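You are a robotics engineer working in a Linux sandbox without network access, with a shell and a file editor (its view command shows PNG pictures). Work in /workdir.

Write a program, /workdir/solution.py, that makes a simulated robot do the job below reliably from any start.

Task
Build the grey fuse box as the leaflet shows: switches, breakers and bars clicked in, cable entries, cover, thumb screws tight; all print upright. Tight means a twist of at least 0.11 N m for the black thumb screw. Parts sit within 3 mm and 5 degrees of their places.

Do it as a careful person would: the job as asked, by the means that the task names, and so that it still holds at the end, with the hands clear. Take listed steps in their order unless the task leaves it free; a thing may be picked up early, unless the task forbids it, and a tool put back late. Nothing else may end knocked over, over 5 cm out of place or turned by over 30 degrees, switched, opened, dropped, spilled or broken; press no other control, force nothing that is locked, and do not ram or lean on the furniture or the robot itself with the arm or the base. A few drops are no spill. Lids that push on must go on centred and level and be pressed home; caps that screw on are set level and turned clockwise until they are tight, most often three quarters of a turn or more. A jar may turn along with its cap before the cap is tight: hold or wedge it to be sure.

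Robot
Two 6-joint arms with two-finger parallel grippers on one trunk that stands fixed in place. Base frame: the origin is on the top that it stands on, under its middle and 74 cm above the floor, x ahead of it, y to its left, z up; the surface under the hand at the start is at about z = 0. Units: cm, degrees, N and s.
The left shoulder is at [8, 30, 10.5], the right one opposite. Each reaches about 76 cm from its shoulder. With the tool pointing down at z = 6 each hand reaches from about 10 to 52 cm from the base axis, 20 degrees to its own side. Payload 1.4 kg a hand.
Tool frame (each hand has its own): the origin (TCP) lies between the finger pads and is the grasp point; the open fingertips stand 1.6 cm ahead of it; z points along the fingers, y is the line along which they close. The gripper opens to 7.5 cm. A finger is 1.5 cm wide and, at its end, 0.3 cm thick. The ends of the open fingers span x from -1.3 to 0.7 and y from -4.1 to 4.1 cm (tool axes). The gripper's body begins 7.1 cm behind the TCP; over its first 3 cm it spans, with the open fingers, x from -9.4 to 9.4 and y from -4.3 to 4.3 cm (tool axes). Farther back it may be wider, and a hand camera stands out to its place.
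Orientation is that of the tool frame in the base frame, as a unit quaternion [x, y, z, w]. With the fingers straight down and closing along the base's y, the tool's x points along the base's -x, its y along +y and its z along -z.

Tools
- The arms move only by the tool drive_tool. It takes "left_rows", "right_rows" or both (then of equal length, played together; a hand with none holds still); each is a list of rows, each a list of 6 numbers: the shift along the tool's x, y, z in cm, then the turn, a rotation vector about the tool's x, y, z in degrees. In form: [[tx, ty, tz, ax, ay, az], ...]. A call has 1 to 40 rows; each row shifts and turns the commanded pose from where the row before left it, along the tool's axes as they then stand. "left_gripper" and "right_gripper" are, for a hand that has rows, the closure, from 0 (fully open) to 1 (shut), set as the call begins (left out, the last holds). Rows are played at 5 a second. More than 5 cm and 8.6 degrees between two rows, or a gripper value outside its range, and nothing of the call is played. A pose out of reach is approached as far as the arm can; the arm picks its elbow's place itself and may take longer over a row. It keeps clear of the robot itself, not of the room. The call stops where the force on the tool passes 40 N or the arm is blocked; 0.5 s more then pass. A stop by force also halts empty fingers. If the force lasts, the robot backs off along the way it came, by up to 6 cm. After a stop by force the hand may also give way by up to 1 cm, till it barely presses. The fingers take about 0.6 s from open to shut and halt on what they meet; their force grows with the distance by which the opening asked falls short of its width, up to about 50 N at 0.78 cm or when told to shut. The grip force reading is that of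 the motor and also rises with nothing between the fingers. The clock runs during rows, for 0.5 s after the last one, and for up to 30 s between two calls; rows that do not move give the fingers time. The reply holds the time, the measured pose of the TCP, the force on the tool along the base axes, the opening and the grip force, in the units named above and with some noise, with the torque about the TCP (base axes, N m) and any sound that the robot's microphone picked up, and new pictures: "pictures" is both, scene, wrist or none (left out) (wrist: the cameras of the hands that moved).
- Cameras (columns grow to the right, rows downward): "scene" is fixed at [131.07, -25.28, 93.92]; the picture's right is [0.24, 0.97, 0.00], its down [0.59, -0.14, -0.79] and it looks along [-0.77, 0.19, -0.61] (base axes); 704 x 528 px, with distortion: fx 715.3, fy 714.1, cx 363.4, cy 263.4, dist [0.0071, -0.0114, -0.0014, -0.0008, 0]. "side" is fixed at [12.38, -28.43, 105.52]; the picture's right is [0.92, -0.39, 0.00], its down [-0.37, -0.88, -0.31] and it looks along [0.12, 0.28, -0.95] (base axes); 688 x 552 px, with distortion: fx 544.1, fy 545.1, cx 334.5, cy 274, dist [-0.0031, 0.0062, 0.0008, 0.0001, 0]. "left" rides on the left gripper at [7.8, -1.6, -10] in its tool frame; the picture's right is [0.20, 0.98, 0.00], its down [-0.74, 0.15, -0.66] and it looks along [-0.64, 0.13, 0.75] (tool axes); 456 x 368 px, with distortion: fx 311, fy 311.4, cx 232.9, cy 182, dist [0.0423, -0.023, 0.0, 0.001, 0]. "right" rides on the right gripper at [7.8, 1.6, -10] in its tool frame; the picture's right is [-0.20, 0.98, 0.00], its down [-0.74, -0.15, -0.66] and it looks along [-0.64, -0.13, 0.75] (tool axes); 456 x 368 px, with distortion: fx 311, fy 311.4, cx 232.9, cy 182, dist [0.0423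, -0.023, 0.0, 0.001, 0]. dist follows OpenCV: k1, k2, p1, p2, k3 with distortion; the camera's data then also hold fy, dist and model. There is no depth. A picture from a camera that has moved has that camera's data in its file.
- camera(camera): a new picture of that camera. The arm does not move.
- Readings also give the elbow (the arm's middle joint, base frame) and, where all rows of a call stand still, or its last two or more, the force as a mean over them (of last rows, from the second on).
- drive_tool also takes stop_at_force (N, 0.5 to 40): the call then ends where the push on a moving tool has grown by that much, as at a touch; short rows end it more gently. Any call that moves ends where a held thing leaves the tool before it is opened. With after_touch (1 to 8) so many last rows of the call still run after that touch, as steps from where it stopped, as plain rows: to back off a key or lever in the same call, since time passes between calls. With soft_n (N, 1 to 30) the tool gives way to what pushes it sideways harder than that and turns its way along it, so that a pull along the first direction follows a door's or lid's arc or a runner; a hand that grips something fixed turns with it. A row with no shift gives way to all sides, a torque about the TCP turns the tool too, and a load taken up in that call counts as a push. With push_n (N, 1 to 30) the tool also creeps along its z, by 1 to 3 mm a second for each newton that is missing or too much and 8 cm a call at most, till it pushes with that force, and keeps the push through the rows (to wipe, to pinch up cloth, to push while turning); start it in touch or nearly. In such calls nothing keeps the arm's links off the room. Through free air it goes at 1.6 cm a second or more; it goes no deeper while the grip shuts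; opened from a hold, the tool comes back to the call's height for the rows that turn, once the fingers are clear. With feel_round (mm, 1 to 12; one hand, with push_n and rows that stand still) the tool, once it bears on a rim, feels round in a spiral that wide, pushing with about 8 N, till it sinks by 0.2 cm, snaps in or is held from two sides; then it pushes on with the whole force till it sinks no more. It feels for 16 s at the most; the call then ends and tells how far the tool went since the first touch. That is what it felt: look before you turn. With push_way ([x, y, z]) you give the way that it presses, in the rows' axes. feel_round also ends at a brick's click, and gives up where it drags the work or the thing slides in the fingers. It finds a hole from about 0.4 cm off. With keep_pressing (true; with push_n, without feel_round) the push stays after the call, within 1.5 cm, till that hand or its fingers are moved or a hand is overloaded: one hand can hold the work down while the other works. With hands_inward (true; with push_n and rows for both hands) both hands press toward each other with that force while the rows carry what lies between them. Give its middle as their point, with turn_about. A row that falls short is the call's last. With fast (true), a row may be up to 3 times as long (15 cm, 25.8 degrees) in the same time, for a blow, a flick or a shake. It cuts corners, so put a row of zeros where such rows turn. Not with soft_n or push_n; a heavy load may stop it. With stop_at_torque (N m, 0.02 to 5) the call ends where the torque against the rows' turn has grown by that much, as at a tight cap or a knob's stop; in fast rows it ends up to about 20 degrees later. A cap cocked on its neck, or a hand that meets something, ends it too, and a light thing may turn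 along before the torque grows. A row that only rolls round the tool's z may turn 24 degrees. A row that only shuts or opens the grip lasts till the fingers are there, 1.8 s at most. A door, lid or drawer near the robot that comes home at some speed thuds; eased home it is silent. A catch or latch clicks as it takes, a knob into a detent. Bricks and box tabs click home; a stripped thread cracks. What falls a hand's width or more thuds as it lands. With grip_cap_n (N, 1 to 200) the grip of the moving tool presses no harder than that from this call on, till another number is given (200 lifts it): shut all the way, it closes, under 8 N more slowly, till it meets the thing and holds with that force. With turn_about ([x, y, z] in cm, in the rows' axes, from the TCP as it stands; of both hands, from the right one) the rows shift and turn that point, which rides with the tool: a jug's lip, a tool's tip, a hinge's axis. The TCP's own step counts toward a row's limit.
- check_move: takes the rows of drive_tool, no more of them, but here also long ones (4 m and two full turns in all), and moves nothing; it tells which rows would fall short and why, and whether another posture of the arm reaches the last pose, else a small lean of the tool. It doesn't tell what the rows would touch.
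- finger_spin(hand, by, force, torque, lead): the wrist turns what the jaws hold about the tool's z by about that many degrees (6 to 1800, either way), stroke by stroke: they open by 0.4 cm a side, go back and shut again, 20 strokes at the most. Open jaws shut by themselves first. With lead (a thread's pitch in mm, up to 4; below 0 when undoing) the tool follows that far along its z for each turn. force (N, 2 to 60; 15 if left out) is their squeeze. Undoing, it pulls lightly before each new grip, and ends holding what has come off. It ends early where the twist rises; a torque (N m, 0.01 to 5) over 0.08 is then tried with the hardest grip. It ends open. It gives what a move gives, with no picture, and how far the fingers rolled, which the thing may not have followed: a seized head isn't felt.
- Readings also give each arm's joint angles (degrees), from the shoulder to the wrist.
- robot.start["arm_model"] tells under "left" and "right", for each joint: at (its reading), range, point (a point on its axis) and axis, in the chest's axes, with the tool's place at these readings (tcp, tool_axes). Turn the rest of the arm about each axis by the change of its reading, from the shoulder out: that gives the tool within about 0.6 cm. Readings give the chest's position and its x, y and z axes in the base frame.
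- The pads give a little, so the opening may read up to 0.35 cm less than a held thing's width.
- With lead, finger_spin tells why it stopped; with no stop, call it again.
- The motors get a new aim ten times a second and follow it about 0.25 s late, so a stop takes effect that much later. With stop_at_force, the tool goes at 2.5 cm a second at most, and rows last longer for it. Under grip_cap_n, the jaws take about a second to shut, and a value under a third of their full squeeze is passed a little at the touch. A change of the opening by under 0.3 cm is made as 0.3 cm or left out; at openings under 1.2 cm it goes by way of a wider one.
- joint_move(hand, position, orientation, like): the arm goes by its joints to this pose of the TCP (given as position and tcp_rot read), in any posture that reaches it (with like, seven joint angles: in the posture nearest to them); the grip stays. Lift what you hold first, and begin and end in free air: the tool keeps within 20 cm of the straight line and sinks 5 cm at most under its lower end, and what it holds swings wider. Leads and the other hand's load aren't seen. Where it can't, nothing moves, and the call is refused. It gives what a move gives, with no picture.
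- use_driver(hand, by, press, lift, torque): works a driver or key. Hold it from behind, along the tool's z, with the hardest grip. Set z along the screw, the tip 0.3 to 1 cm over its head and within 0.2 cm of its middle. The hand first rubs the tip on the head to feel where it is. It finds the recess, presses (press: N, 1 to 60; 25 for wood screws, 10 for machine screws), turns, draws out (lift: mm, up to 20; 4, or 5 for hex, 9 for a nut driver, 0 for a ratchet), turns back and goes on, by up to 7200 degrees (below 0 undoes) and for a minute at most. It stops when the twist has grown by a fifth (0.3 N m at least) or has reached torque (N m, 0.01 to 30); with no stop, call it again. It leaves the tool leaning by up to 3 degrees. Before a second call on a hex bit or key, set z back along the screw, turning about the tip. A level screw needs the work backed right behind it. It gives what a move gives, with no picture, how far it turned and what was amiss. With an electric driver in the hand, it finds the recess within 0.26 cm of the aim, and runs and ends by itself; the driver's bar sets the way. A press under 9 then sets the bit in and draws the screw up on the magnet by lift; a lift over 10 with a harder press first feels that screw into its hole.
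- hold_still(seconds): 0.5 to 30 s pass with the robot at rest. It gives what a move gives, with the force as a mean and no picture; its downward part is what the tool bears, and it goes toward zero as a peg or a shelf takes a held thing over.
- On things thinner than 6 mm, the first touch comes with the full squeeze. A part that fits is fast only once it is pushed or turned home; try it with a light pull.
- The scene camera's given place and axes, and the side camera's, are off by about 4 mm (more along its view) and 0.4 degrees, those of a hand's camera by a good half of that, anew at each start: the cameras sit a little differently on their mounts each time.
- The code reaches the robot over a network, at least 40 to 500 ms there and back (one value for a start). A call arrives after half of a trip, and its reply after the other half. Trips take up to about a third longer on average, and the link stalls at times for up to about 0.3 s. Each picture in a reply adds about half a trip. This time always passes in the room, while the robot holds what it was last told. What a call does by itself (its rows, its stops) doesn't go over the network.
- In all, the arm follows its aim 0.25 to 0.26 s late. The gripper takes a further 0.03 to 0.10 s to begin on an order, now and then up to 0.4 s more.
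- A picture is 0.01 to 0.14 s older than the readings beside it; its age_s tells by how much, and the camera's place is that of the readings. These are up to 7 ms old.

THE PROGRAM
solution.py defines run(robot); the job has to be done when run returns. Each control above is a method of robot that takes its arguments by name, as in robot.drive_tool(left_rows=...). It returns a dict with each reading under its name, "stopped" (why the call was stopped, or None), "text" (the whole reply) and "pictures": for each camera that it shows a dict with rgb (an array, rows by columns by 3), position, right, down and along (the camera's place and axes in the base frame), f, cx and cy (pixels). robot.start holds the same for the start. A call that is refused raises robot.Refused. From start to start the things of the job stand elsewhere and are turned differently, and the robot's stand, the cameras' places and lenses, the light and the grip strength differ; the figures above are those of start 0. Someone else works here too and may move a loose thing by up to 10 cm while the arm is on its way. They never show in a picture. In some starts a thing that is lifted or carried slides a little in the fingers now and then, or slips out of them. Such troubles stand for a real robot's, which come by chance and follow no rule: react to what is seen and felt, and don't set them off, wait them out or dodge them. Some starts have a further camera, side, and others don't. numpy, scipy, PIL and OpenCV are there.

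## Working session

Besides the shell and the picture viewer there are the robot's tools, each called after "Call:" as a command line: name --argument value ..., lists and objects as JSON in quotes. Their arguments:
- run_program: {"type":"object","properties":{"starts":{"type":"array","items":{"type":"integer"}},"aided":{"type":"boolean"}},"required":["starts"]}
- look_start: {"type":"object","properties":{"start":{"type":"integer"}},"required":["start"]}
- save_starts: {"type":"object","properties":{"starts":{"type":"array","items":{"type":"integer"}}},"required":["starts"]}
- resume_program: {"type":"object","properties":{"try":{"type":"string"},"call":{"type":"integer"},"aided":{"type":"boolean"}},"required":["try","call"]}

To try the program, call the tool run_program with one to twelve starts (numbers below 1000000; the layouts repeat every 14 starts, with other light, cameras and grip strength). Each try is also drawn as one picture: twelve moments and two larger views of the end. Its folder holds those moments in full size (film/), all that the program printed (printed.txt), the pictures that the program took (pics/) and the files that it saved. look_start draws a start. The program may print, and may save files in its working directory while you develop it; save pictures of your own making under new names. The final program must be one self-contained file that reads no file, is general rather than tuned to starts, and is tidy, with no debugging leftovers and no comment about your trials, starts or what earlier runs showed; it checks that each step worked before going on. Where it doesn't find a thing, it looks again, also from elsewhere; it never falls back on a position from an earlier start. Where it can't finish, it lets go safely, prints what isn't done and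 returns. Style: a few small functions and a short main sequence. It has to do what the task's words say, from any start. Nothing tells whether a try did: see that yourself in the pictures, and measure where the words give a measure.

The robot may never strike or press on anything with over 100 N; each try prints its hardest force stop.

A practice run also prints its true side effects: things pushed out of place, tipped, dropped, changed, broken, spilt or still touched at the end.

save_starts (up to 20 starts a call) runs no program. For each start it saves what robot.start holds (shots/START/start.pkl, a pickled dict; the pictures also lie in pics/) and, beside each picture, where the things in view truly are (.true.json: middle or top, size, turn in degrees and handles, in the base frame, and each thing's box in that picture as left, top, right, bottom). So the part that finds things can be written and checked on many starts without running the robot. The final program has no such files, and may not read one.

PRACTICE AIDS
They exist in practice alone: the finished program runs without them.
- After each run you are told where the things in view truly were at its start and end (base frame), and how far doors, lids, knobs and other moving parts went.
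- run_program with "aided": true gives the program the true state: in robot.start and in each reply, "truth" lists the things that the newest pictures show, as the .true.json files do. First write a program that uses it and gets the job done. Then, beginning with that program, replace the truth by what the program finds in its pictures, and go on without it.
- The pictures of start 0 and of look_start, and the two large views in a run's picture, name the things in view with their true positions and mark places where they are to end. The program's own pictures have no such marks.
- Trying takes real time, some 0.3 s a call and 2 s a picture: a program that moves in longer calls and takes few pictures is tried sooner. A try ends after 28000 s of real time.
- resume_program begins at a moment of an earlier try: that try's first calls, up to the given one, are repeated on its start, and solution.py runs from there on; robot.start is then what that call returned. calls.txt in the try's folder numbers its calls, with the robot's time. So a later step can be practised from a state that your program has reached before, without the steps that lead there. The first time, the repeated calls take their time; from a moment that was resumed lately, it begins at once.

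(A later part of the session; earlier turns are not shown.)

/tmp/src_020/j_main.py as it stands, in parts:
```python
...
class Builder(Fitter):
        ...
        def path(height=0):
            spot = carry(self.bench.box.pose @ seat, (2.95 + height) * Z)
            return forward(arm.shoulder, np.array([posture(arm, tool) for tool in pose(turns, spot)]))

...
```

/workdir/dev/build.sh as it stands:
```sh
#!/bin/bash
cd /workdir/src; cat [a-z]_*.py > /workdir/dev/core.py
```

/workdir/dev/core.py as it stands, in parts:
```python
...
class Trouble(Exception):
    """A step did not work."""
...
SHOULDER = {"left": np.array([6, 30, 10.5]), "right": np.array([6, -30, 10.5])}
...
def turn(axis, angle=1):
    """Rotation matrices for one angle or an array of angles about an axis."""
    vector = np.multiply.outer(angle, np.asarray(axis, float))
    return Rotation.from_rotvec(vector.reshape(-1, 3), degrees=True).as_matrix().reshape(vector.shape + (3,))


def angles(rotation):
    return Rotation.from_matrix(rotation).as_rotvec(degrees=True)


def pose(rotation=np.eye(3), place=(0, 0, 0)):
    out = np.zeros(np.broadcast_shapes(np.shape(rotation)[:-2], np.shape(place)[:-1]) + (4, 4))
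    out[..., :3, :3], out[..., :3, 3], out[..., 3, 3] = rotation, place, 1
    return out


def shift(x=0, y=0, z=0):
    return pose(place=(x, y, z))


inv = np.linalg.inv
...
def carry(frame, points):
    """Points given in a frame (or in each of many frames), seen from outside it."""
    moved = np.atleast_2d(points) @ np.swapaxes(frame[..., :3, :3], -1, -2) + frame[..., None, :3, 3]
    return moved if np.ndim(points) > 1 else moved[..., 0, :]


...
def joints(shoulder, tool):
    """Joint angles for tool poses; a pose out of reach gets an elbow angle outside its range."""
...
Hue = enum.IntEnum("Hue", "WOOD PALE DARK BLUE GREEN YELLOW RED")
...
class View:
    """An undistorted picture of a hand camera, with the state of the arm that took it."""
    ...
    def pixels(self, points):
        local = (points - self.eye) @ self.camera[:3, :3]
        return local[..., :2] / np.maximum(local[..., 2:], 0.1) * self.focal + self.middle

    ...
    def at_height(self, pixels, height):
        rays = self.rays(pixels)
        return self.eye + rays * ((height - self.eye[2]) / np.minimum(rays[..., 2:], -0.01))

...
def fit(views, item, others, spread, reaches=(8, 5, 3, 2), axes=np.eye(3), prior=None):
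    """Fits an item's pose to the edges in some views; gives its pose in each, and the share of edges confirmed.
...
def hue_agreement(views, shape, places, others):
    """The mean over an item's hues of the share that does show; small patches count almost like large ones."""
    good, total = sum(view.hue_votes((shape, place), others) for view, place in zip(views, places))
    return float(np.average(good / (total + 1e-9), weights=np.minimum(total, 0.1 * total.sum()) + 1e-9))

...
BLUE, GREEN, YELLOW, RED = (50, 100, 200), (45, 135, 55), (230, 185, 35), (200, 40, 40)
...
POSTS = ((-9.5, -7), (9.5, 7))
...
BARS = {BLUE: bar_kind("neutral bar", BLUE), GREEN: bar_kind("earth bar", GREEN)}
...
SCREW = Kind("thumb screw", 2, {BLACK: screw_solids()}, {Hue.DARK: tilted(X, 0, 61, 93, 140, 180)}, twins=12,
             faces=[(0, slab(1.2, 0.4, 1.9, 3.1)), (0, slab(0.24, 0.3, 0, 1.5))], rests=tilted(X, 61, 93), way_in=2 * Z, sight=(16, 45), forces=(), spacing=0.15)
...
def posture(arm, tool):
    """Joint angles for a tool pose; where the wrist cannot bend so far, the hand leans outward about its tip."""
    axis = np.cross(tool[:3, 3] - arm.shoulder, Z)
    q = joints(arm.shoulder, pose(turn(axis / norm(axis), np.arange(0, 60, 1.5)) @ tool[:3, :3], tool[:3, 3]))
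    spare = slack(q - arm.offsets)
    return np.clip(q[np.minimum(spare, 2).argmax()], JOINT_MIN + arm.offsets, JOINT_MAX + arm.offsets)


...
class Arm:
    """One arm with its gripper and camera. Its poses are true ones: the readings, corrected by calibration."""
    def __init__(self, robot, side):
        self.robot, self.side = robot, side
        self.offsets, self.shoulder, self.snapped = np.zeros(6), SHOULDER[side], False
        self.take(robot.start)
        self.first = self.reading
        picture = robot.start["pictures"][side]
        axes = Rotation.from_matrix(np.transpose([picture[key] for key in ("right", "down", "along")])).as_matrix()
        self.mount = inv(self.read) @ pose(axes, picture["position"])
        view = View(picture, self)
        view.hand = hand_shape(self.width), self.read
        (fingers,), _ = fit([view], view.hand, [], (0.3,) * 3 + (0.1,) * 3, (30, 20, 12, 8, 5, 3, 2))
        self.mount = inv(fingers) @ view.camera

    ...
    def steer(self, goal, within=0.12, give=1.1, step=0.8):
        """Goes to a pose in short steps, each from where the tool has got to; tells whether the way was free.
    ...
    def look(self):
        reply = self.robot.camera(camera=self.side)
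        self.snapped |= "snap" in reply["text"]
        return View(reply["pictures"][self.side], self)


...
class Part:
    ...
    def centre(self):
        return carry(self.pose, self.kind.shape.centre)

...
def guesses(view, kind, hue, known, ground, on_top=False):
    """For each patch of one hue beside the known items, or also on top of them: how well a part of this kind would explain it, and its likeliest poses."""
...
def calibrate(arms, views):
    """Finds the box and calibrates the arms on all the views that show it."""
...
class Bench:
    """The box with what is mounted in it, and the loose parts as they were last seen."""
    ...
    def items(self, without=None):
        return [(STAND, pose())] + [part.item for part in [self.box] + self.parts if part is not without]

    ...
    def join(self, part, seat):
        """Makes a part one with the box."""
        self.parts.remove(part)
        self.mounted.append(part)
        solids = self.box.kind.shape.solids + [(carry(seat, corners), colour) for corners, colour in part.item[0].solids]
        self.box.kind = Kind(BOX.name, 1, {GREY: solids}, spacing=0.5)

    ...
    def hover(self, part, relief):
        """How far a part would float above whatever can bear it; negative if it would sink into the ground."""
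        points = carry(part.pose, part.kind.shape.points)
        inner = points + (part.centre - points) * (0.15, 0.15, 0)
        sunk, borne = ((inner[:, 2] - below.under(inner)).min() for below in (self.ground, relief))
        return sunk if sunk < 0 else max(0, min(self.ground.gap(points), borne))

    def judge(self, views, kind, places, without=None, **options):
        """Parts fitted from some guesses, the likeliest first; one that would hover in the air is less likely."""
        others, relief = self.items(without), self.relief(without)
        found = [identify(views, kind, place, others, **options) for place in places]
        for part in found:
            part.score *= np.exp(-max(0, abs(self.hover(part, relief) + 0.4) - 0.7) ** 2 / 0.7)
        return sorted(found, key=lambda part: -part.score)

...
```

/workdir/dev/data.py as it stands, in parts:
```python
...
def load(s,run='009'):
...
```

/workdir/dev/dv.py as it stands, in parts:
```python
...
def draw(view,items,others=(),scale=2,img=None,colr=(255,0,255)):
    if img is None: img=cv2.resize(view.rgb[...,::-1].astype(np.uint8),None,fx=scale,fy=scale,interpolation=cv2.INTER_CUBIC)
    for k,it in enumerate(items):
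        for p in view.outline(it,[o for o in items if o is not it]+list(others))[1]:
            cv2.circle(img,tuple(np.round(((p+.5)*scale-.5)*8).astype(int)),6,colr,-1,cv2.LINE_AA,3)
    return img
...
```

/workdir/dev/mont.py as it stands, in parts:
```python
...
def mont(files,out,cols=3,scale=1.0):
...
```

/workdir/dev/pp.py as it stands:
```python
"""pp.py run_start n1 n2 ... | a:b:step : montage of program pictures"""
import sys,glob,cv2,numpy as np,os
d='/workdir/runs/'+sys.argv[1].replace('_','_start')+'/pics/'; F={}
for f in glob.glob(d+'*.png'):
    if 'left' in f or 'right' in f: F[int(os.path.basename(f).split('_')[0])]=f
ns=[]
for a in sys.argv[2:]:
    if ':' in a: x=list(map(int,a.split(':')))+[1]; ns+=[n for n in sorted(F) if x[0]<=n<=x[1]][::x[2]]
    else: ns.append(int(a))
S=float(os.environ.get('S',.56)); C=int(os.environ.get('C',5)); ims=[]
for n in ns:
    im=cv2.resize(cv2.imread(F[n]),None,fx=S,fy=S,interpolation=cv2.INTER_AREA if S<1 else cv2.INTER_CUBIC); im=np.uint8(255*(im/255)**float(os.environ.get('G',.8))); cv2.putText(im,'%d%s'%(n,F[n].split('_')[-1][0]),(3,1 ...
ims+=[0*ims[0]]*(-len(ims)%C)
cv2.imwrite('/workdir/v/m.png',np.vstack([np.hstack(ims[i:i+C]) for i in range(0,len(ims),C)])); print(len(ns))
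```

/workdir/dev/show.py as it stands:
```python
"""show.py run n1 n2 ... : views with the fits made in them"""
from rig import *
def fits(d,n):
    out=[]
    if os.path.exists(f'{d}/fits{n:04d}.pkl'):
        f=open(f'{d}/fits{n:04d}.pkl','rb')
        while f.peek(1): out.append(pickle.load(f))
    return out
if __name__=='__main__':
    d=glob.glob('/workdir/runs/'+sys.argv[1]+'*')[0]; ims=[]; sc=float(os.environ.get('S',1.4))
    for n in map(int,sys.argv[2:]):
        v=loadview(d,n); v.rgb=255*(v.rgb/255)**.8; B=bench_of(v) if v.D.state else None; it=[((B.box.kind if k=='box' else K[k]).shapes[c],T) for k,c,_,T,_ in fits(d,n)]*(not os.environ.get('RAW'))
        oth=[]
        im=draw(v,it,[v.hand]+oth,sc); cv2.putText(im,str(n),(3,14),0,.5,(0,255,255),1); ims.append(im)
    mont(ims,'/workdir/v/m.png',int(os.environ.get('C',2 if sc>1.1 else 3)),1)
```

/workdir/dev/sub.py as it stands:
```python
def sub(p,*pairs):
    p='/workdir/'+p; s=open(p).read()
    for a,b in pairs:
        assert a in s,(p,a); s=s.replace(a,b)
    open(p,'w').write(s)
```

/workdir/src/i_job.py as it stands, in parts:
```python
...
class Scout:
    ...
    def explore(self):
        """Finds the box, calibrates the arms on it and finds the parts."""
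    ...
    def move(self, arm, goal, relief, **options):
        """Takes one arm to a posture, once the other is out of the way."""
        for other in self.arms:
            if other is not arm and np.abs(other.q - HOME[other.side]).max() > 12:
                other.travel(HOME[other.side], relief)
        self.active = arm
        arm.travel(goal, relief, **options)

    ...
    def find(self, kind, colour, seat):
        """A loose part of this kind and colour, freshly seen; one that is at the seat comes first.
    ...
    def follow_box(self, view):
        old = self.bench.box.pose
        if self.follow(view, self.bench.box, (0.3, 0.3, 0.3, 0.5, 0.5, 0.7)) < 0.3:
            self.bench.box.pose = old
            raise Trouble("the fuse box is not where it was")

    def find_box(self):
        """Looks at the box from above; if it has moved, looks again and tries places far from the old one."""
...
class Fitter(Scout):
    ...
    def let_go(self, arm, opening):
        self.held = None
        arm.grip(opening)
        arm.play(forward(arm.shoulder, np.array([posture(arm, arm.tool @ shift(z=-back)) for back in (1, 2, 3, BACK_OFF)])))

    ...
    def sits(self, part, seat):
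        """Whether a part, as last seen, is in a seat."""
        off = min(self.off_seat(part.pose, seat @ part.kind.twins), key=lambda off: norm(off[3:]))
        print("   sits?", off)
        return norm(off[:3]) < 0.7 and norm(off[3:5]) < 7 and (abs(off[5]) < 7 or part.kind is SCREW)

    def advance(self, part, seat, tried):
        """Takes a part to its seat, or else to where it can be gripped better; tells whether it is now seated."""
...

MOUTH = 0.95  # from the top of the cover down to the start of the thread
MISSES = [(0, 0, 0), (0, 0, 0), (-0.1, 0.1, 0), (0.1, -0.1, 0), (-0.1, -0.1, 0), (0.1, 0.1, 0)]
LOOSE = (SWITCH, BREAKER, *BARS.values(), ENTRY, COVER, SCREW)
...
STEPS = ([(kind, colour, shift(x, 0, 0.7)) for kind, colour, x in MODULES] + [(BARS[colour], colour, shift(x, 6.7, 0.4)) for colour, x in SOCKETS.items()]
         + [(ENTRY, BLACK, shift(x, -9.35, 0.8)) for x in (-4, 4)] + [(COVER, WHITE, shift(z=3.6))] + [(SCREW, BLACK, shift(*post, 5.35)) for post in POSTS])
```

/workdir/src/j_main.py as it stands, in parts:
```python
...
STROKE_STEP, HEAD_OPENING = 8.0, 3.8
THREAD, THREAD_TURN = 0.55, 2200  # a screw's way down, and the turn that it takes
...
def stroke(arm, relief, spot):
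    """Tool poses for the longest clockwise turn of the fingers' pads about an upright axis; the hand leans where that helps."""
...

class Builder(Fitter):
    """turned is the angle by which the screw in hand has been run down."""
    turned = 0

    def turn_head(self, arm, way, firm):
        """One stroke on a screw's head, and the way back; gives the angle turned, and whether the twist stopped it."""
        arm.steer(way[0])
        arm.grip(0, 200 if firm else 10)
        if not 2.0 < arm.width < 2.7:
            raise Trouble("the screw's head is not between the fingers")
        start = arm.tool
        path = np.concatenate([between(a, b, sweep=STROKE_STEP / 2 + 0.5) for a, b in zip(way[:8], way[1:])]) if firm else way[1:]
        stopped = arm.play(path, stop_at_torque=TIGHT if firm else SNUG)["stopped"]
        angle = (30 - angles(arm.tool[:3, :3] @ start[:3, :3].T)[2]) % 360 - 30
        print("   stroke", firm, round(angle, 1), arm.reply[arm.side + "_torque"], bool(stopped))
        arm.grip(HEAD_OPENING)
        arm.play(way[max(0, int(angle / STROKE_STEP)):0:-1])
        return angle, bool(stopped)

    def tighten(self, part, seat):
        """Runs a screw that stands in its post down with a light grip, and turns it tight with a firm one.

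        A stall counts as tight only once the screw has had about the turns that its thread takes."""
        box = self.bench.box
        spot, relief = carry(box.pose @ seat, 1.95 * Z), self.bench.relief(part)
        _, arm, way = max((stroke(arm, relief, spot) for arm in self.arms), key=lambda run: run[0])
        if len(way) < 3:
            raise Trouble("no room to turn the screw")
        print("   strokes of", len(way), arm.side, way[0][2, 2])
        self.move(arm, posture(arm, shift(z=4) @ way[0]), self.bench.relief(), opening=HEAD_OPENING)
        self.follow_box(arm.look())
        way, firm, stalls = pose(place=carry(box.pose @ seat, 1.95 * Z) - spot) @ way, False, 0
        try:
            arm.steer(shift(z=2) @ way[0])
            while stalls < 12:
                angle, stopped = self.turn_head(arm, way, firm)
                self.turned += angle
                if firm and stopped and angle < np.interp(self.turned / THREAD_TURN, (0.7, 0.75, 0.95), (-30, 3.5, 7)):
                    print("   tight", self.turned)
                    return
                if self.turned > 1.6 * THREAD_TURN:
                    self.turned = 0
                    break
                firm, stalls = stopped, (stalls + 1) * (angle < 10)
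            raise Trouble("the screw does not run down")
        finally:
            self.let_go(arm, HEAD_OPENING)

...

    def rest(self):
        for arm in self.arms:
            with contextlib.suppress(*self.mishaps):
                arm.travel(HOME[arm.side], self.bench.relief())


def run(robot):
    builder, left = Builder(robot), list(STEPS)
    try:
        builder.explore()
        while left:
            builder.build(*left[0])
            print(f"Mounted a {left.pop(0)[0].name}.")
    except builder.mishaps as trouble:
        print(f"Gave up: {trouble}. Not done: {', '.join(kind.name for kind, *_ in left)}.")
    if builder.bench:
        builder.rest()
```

View /workdir/v/m.png

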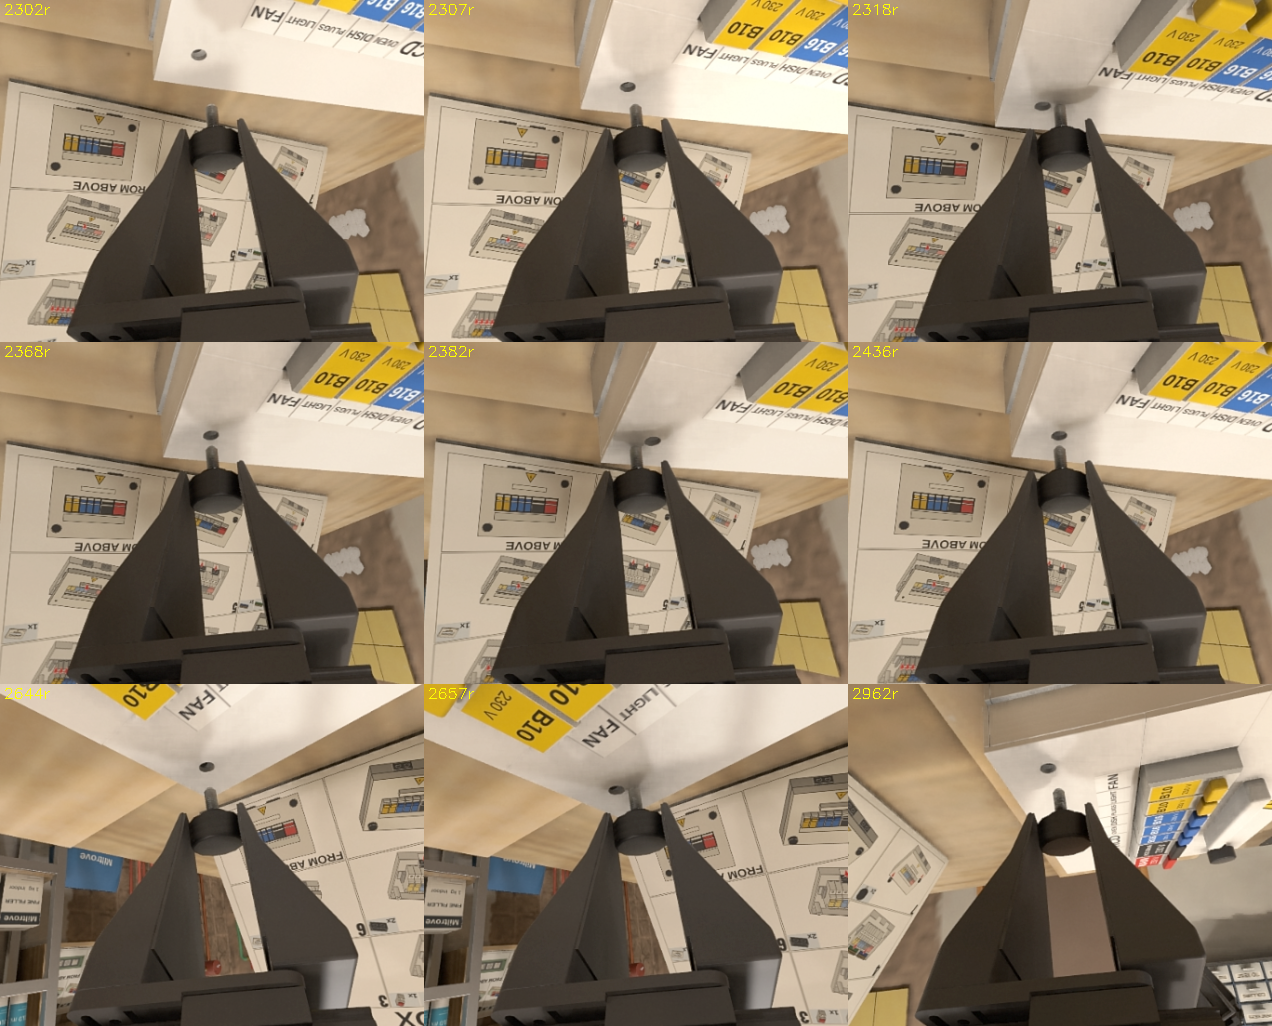

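```bash
cd /workdir; grep -h "   tight" runs/02[34]_*/log.txt | awk '{printf "%d ",$2}'; echo; dev/py - <<'E'
from sub import sub
s=open('src/j_main.py').read()
a=s.index('class Builder(Fitter):'); b=s.index('    def turn_head'); c=s.index('    def tighten'); d=s.index('    def rest(self)'); e=s.index('def run(robot)')
s=s[:a]+'''class Builder(Fitter):
    """turned holds the angle by which the screw in each post has been run down."""

    def __init__(self, robot):
        super().__init__(robot)
        self.turned = dict.fromkeys(POSTS, 0)

'''+s[b:c]+'''    def run_down(self, post, most=np.inf, part=None):
        """Runs a screw that stands in its post down with a light grip, to an angle or till it stalls, and turns it tight with a firm one.

        A stall counts as tight only once the screw has had about the turns that its thread takes."""
        box, head = self.bench.box, np.r_[post, SCREW_LEVEL + 1.95]
        spot, relief = carry(box.pose, head), self.bench.relief(part)
        _, arm, way = max((stroke(arm, relief, spot) for arm in self.arms), key=lambda run: run[0])
        if len(way) < 3:
            raise Trouble("no room to turn the screw")
        print("   strokes of", len(way), arm.side, way[0][2, 2])
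        self.move(arm, posture(arm, shift(z=4) @ way[0]), self.bench.relief(), opening=HEAD_OPENING)
        self.follow_box(arm.look())
        way, firm, stalls = pose(place=carry(box.pose, head) - spot) @ way, False, 0
        try:
            arm.steer(shift(z=2) @ way[0])
            while self.turned[post] < most:
                angle, stopped = self.turn_head(arm, way, firm)
                self.turned[post] += angle
                if firm and stopped and angle < np.interp(self.turned[post] / THREAD_TURN, (0.7, 0.75, 0.95), (-30, 3.5, 7)):
                    print("   tight", self.turned)
                    return
                firm, stalls = stopped, (stalls + 1) * (angle < 10)
                if stalls > 11 or self.turned[post] > 2 * THREAD_TURN:
                    raise Trouble("the screw does not run down")
        finally:
            self.let_go(arm, HEAD_OPENING)

    def build(self, kind, colour, seat):
        """Takes one part to its seat, putting it down and gripping it anew as often as need be.

        A screw is run only half down, so that the cover can still give way to the other."""
        tried, setbacks, post = [], 0, tuple(seat[:2, 3])
        while len(tried) < 25 and setbacks < 7:
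            try:
                self.find_box()
                part = self.find(kind, colour, (self.bench.box.pose @ seat)[:3, 3])
                if kind is SCREW and (self.turned[post] > 500 or self.sits(part, seat)) or self.advance(part, seat, tried):
                    if kind is SCREW:
                        self.run_down(post, THREAD_TURN / 2, part)
                    return self.bench.join(part, seat @ shift(z=-THREAD / 2 * (kind is SCREW)))
            except self.mishaps as trouble:
                print("Trouble:", trouble)
                setbacks += 1
        raise Trouble(f"the {kind.name} could not be mounted")

    def tighten(self, post):
        for _ in range(6):
            try:
                self.find_box()
                return self.run_down(post)
            except self.mishaps as trouble:
                print("Trouble:", trouble)
        raise Trouble("a thumb screw could not be tightened")

'''+s[d:e]+'''def run(robot):
    builder = Builder(robot)
    left = [(f"{step[0].name} mounted", builder.build, step) for step in STEPS] + [("thumb screw tight", builder.tighten, [post]) for post in POSTS[::-1]]
    try:
        builder.explore()
        while left:
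            name, step, arguments = left[0]
            step(*arguments)
            print("Done:", name)
            del left[0]
    except builder.mishaps as trouble:
        print(f"Gave up: {trouble}. Not done: {', '.join(name for name, *_ in left)}.")
    if builder.bench:
        builder.rest()
'''
open('src/j_main.py','w').write(s)
sub('src/i_job.py',("shift(*post, 5.35)","shift(*post, SCREW_LEVEL)"),("MOUTH = 0.95  # from the top of the cover down to the start of the thread\n","SCREW_LEVEL, MOUTH = 5.35, 0.95  # the start of a post's thread, and the way from there up to the top of the cover\n"))
E
bash dev/build.sh; S=.7 C=4 dev/py dev/pp.py 025_389 900:1500:100 >/dev/null; cat runs/025_start389/printed.txt | head -30;  ls runs/025_start389/pics | grep png | sed 's/_.*//' | sort -n | awk '$1>700 && $1<1500{printf "%s ",$1}'
```

```text
2190 2198 2183 2178 2357 2188 2188 6 2186 2188 2240 2187 2182 2188 2195 2200 2188 2183 2611 2185 2190 2186 2180 2189 2471 2188 2306 2184 2180 2173 2180 
Mounted a switch.
Mounted a switch.
Mounted a breaker.
Mounted a breaker.
Mounted a breaker.
Mounted a breaker.
Mounted a breaker.
Mounted a neutral bar.
Trouble: the earth bar is not rightly in the fingers
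Trouble: the earth bar is not rightly in the fingers
Trouble: the earth bar is not rightly in the fingers
Mounted a earth bar.
Mounted a cable entry.
Mounted a cable entry.
Mounted a cover.
Mounted a thumb screw.
Mounted a thumb screw.
701 706 710 726 730 733 790 795 801 824 837 840 843 887 892 898 901 907 910 923 926 929 976 981 987 1020 1033 1036 1040 1108 1113 1120 1158 1171 1174 1177 1226 1232 1243 1247 1250 1297 1303 1313 1318 1321 1370 1375 1381 1408 1421 1424 1427 1463 1468 1478 1481 1485 
```

```bash
cd /workdir; dev/py - <<'E'
from sub import sub
sub('src/j_main.py',("        way, firm, stalls = pose(place=carry(box.pose, head) - spot) @ way, False, 0\n","        way, firm, stalls, begun = pose(place=carry(box.pose, head) - spot) @ way, False, 0, self.turned[post]\n"),("self.turned[post] > 2 * THREAD_TURN","self.turned[post] - begun > 1.6 * THREAD_TURN"))
E
bash dev/build.sh; S=.56 C=5 dev/py dev/pp.py 025_389 837:1313
```

```text
34
```

View /workdir/v/m.png

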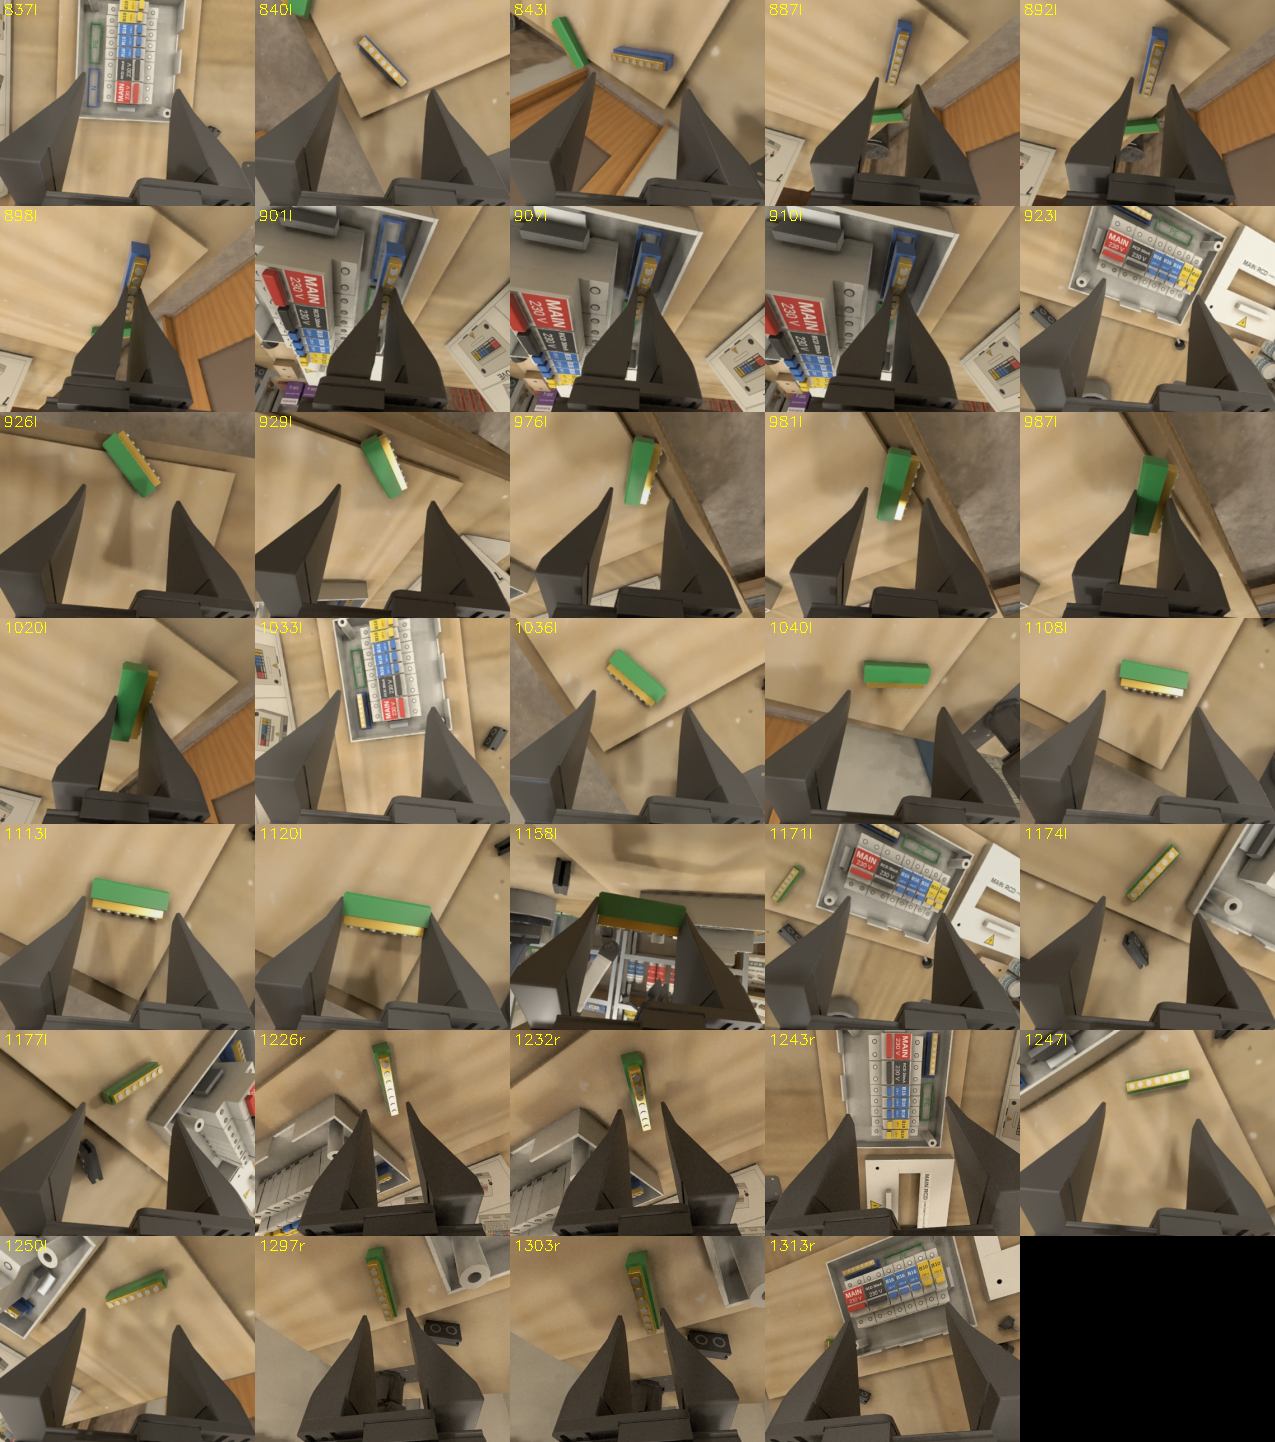

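```bash
cd /workdir; ls runs/025_start386/pics | grep png | sed 's/_.*//' | sort -n | awk '$1>700 && $1<2000{printf "%s ",$1}'
```

```text
707 710 713 844 850 858 955 968 971 974 1126 1130 1137 1226 1238 1241 1245 1318 1326 1333 1410 1421 1424 1427 1490 1495 1501 1504 1512 1517 1530 1533 1536 1579 1585 1591 1646 1656 1660 1663 1666 1669 1672 1677 1680 1683 1686 1689 1692 1695 1698 1701 1704 1707 1710 1714 1717 1720 1723 1726 1729 1732 1735 1738 1741 1745 1748 1751 1785 1789 1795 1798 1806 1809 1822 1827 1839 1844 1857 1862 1874 1879 1893 1898 1909 1920 1923 1926 1929 1932 1935 1938 1941 1944 1948 1951 1955 1958 1961 1964 1967 1970 1973 1976 1979 1982 1985 1988 1992 1995 1998 
```

```bash
cd /workdir; S=.56 C=5 dev/py dev/pp.py 025_386 1421:1663 1748:1929
```

```text
42
```

View /workdir/v/m.png

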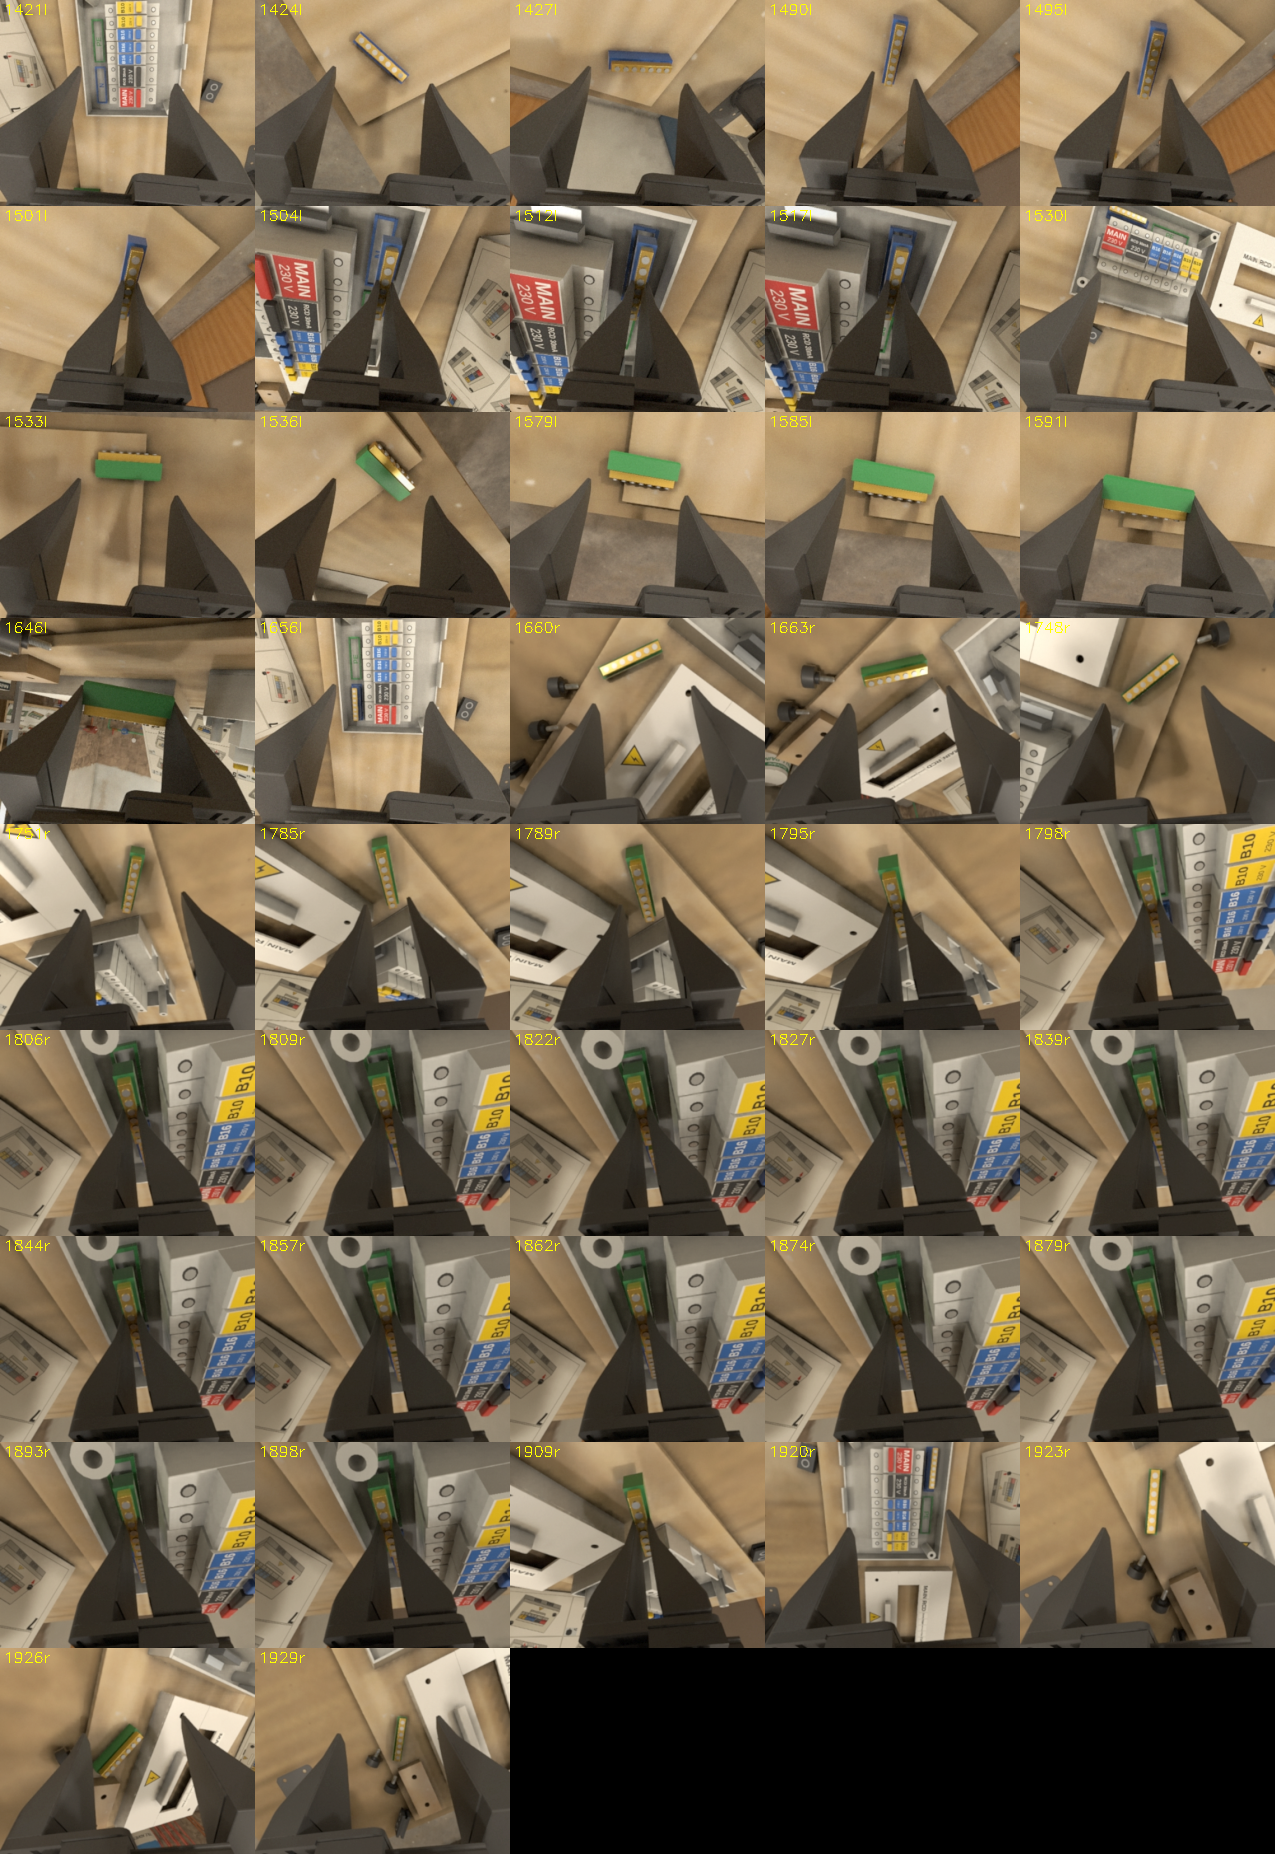

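```bash
cd /workdir; ls runs/025_start386/pics | sort -n | head -12; cat runs/025_start386/pics/1660_right.json; cat > dev/real.py <<'E'
"""replay of an unaided run's pictures"""
from show import *
import json
def opened(run):
    d='/workdir/runs/'+run.replace('_','_start')+'/pics/'; F={}
    for f in glob.glob(d+'*.png'):
        if 'left' in f or 'right' in f: F[int(os.path.basename(f).split('_')[0]),f.split('_')[-1][:-4]]=f
    def pic(k):
        p=json.load(open(F[k][:-4]+'.json')); p['rgb']=cv2.imread(F[k])[...,::-1]; return p
    def cam(p): return pose(Rotation.from_matrix(np.transpose([p[k] for k in('right','down','along')])).as_matrix(),p['position'])
    return F,pic,cam
E
grep -n "start" runs/025_start386/calls.txt | head -3; ls shots | head -50 | tr '\n' ' '
```

```text
000_left.json
000_left.png
000_right.json
000_right.png
000_scene.json
000_scene.png
000_side.json
000_side.png
008_left.json
008_left.png
012_left.json
012_left.png
{"position": [26.37, -18.79, 22.54], "right": [0.8293, 0.5564, 0.0525], "down": [0.5322, -0.815, 0.2293], "along": [0.1703, -0.1622, -0.9719], "f": 311.0, "cx": 232.9, "cy": 182.0, "fy": 311.4, "dist": [0.0423, -0.023, 0.0, 0.001, 0], "model": "radial", "age_s": 0.047}0 1 10 11 12 13 2 3 4 5 6 7 8 9 
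```

Call:
save_starts --starts '[386]'

```text
shots/386: start.pkl, pics/000_scene.true.json, pics/000_right.true.json, pics/000_left.true.json, pics/000_side.true.json
```

```bash
cd /workdir; cat >> dev/real.py <<'E'
def replay(run):
    F,pic,cam=opened(run); S=pickle.load(open('/workdir/shots/%s/start.pkl'%run[4:],'rb'))
    robot=NS(start=S,Refused=KeyError); arms={s:Arm(robot,s) for s in SHOULDER}
    nominal={s:inv(a.read)@cam(S['pictures'][s]) for s,a in arms.items()}
    def view(n,width=7.5):
        k=next(k for k in F if k[0]==n); a=arms[k[1]]; p=pic(k); a.reading=joints(SHOULDER[k[1]],cam(p)@inv(nominal[k[1]])); a.width=width; v=View(p,a); v.n=n; return v
    ns=sorted(k[0] for k in F if k[0]); views=[view(n) for n in ns[:23]]
    return Bench(calibrate(list(arms.values()),views),views),view,ns
E
cat > dev/t.py <<'E'
from real import *
B,view,ns=replay('025_386'); print(B.box.pose[:3,3])
for k,c,seat in STEPS[:8]: B.parts.append(p:=Part(k,c,B.box.pose@seat)); B.join(p,seat)
ims=[]
for pair in((1660,1663),(1748,1751),(1923,1926)):
    V=[view(n) for n in pair]; kind=BARS[GREEN]
    L=[l for v in V for l in guesses(v,kind,Hue.GREEN,B.items(),B.ground.under)]
    print(pair,[(round(l.match,2),l.spot.round(1)) for l in L])
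    c=V[0].at_height(V[0].middle+(0,-0.25*311),2.5)
    best=B.judge(V,kind,[pose(turn(Z,a),(*c[:2],1.2)) for a in range(0,180,15)],spread=(1,1,.4,6,6,10))
    for p in best[:3]:
        pl,e=fit(V,p.item,B.items(),(1,1,.4,6,6,10),(3,2)); print('  ',round(p.score,2),p.centre.round(2),angles(p.pose[:3,:3]).round(),'edges',round(e,2),'hue',round(hue_agreement(V,kind.shape,pl,B.items()),2),'hover',B.hover(p,B.relief()))
    for v,T in zip(V,fit(V,best[0].item,B.items(),(1,1,.4,6,6,10),(3,2))[0]):
        c=v.pixels(best[0].centre); im=draw(v,[(kind.shape,T)],[v.hand],2); ims.append(cv2.getRectSubPix(im,(320,320),tuple(map(float,(c+.5)*2))))
        pal=np.uint8([[0,0,0],[95,140,175],[230,230,230],[40,40,40],[200,100,50],[50,160,50],[0,220,255],[0,0,220]]); ims.append(cv2.getRectSubPix(cv2.resize(pal[v.hue],None,fx=2,fy=2,interpolation=0),(320,320),tuple(map(float,(c+.5)*2))))
mont(ims,'/workdir/v/m.png',4,1)
E
timeout 560 dev/py dev/t.py
```

```text
[36.27  0.03  1.2 ]
(1660, 1663) [(np.float32(0.24), array([ 25.2, -16.9,   2.5]))]
   0.0 [ 27.03 -17.71   2.42] [1. 2. 3.] edges 0.07 hue 0.3 hover -0.20496394776787663
   0.0 [ 26.92 -17.74   2.59] [-1.  0. 14.] edges 0.08 hue 0.33 hover 0.061963807022613615
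   0.0 [ 26.86 -17.88   2.5 ] [ 0. -0. 29.] edges 0.07 hue 0.21 hover 0.0023834070388442097
(1748, 1751) [(np.float32(0.12), array([ 25.3, -24.5,   1.9]))]
   0.41 [ 25.69 -17.26   2.71] [-0.  0. 58.] edges 0.85 hue 0.46 hover 0.2151007480409799
   0.41 [ 25.69 -17.26   2.71] [-0. -0. 58.] edges 0.85 hue 0.45 hover 0.21578878595265572
   0.0 [ 25.78 -17.59   2.5 ] [ 1. -1.  1.] edges 0.09 hue 0.37 hover -0.07557773579443561
(1923, 1926) [(np.float32(0.28), array([ 24.9, -22. ,   2.5]))]
   0.04 [ 25.93 -17.4    2.87] [-1.  2. 59.] edges 0.44 hue 0.1 hover 0.24165007679352968
   0.0 [ 25.91 -17.13   2.48] [ 0.  0. -1.] edges 0.03 hue 0.03 hover -0.012350850515285616
   0.0 [ 25.76 -17.09   2.49] [-0. -0. 20.] edges 0.04 hue 0.0 hover -0.022752670128167507
```

View /workdir/v/m.png

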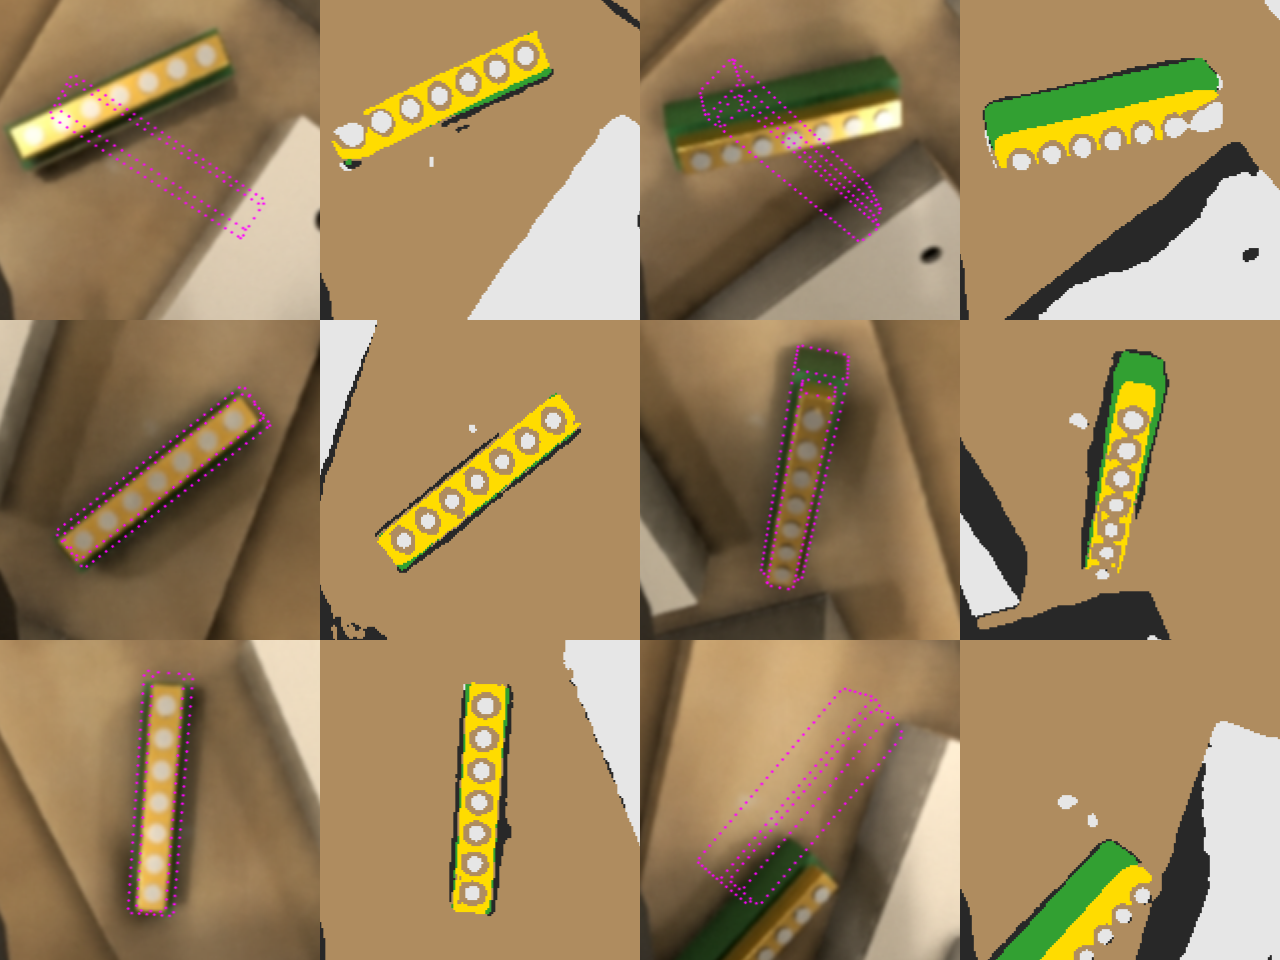

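```bash
cd /workdir; cat dev/exp6.py; ls runs/024_start374 | grep ck | tail -4; ls runs/024_start372 | grep ck | tail -12 | tr '\n' ' '; tail -2 runs/024_start374/calls.txt; awk '$1>=2372 && $1<=2380' runs/024_start374/calls.txt
```

```text
from rig import *
def tr(arm,part,tag):
    G.F.check_hold(arm,part); t=[t for t in G.truth if 'screw' in t['name']]; t=min(t,key=lambda t:norm(part.centre-t['centre']))
    print('   X',tag,'est',G.F.off_seat(arm.tool@G.F.held,G.seat)[:3],'true',np.array(t['centre'])-G.post,'t',t['tilt'],'toolz %.2f'%arm.tool[2,3],'F',arm.force)
def feel(arm,n,mm):
    z=arm.tool[2,3]; r=arm.play([],rest=3,push_n=n,feel_round=mm,push_way=(-arm.tool[2,:3]).tolist()); print('   X feel',n,mm,'sank %.2f'%(z-arm.tool[2,3]),sounds(r))
_insert=Fitter.insert
def insert(F,part,hold,seat):
    if part.kind is not SCREW: return _insert(F,part,hold,seat)
    arm=hold.arm; seat=min(seat @ part.kind.twins, key=lambda twin: np.abs(F.bench.box.pose @ twin - hold.place).max()); G.seat=seat
    b=[t for t in G.truth0 if 'grey fuse' in t['name']][0]; G.post=carry(pose(turn(Z,b['yaw']),(*b['centre'][:2],1.2))@seat,1.55*Z)
    F.bring(arm,part,hold.place@shift(z=4)); F.line_up(arm,part,seat@shift(z=2))
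    print('   X grip tilt %.0f'%np.degrees(np.arccos(-arm.tool[2,2])),[ (t['centre'],t['yaw']) for t in G.truth if 'fuse box' in t['name'] and 'kit' not in t['name'] and 'leaf' not in t['name']])
    for k,miss in enumerate([(0,0),(.25,0),(0,-.25),(-.25,0),(0,.25),(.3,.3),(0,0)]):
        aim=shift(*miss)@seat
        F.line_up(arm,part,aim@shift(z=1.7)); F.line_up(arm,part,aim@shift(z=1.4)); tr(arm,part,'above %s'%(miss,))
        r=arm.line(shift(z=-2)@arm.tool,step=0.25,stop_at_force=5); tr(arm,part,'touch '+str(bool(r['stopped'])))
        feel(arm,(6,10)[G.s%2],4); tr(arm,part,'felt')
        if part.centre[2]-F.bench.box.pose[2,3]-1.55>5.35+0.25: feel(arm,(6,10)[G.s%2],2); tr(arm,part,'felt2')
        arm.line(shift(z=-0.3)@arm.tool,step=0.25,stop_at_force=2); tr(arm,part,'eased')
        if k<6: arm.steer(shift(z=1.5)@arm.tool)
    part.pose=F.bench.box.pose@seat; F.let_go(arm,hold.opening)
def stall(F,arm,way,done):
    def back():
        arm.grip(3.8); d=np.abs(way[:,:3,:3]-arm.tool[:3,:3]).max((1,2)).argmin(); arm.play(way[d::-1]); arm.steer(way[0])
    for T in (0.25,0.25,0.35):
        back(); F.follow(arm.look(),F.bench.box,(0.3,0.3,0.3,0.5,0.5,0.7)); arm.grip(0,grip_cap_n=200)
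        a0=arm.tool; r=arm.play(np.concatenate([between(a,b,sweep=4.1) for a,b in zip(way[:9],way[1:10])]),stop_at_torque=T)
        print('   STALL stop',T,'went %.1f'%angles(a0[:3,:3].T@arm.tool[:3,:3])[2],'tq',arm.reply[arm.side+'_torque'],r['stopped'],sounds(r)[-60:])
    return True
def run(robot):
    G.truth0=robot.start['truth']; robot=begin(robot); Builder.stall=stall; Fitter.insert=insert; G.s=int(os.getcwd().split('start')[-1])
    F=Builder(robot); F.explore(); G.F=F
    for i in (0,6,11,12,13):
        try: F.build(*STEPS[i]); print('DONE',STEPS[i][0].name,'%.0fs'%G.last['time_s'])
        except Exception: traceback.print_exc(limit=-3,file=sys.stdout); break
    F.rest()
ck2162.pkl
ck2238.pkl
ck2329.pkl
ck2374.pkl
ck1693.pkl ck1789.pkl ck1882.pkl ck1926.pkl ck1936.pkl ck1990.pkl ck2045.pkl ck2090.pkl ck2146.pkl ck2220.pkl ck2403.pkl ck2481.pkl 2717 2829.6 s drive_tool
2718 2830.7 s drive_tool
2372 2212.9 s check_move
2373 2216.7 s drive_tool
2374 2218.3 s drive_tool
2375 2218.6 s camera
2376 2220.8 s check_move
2377 2221.2 s check_move
2378 2224.4 s drive_tool
2379 2224.8 s camera
2380 2225.3 s check_move
```

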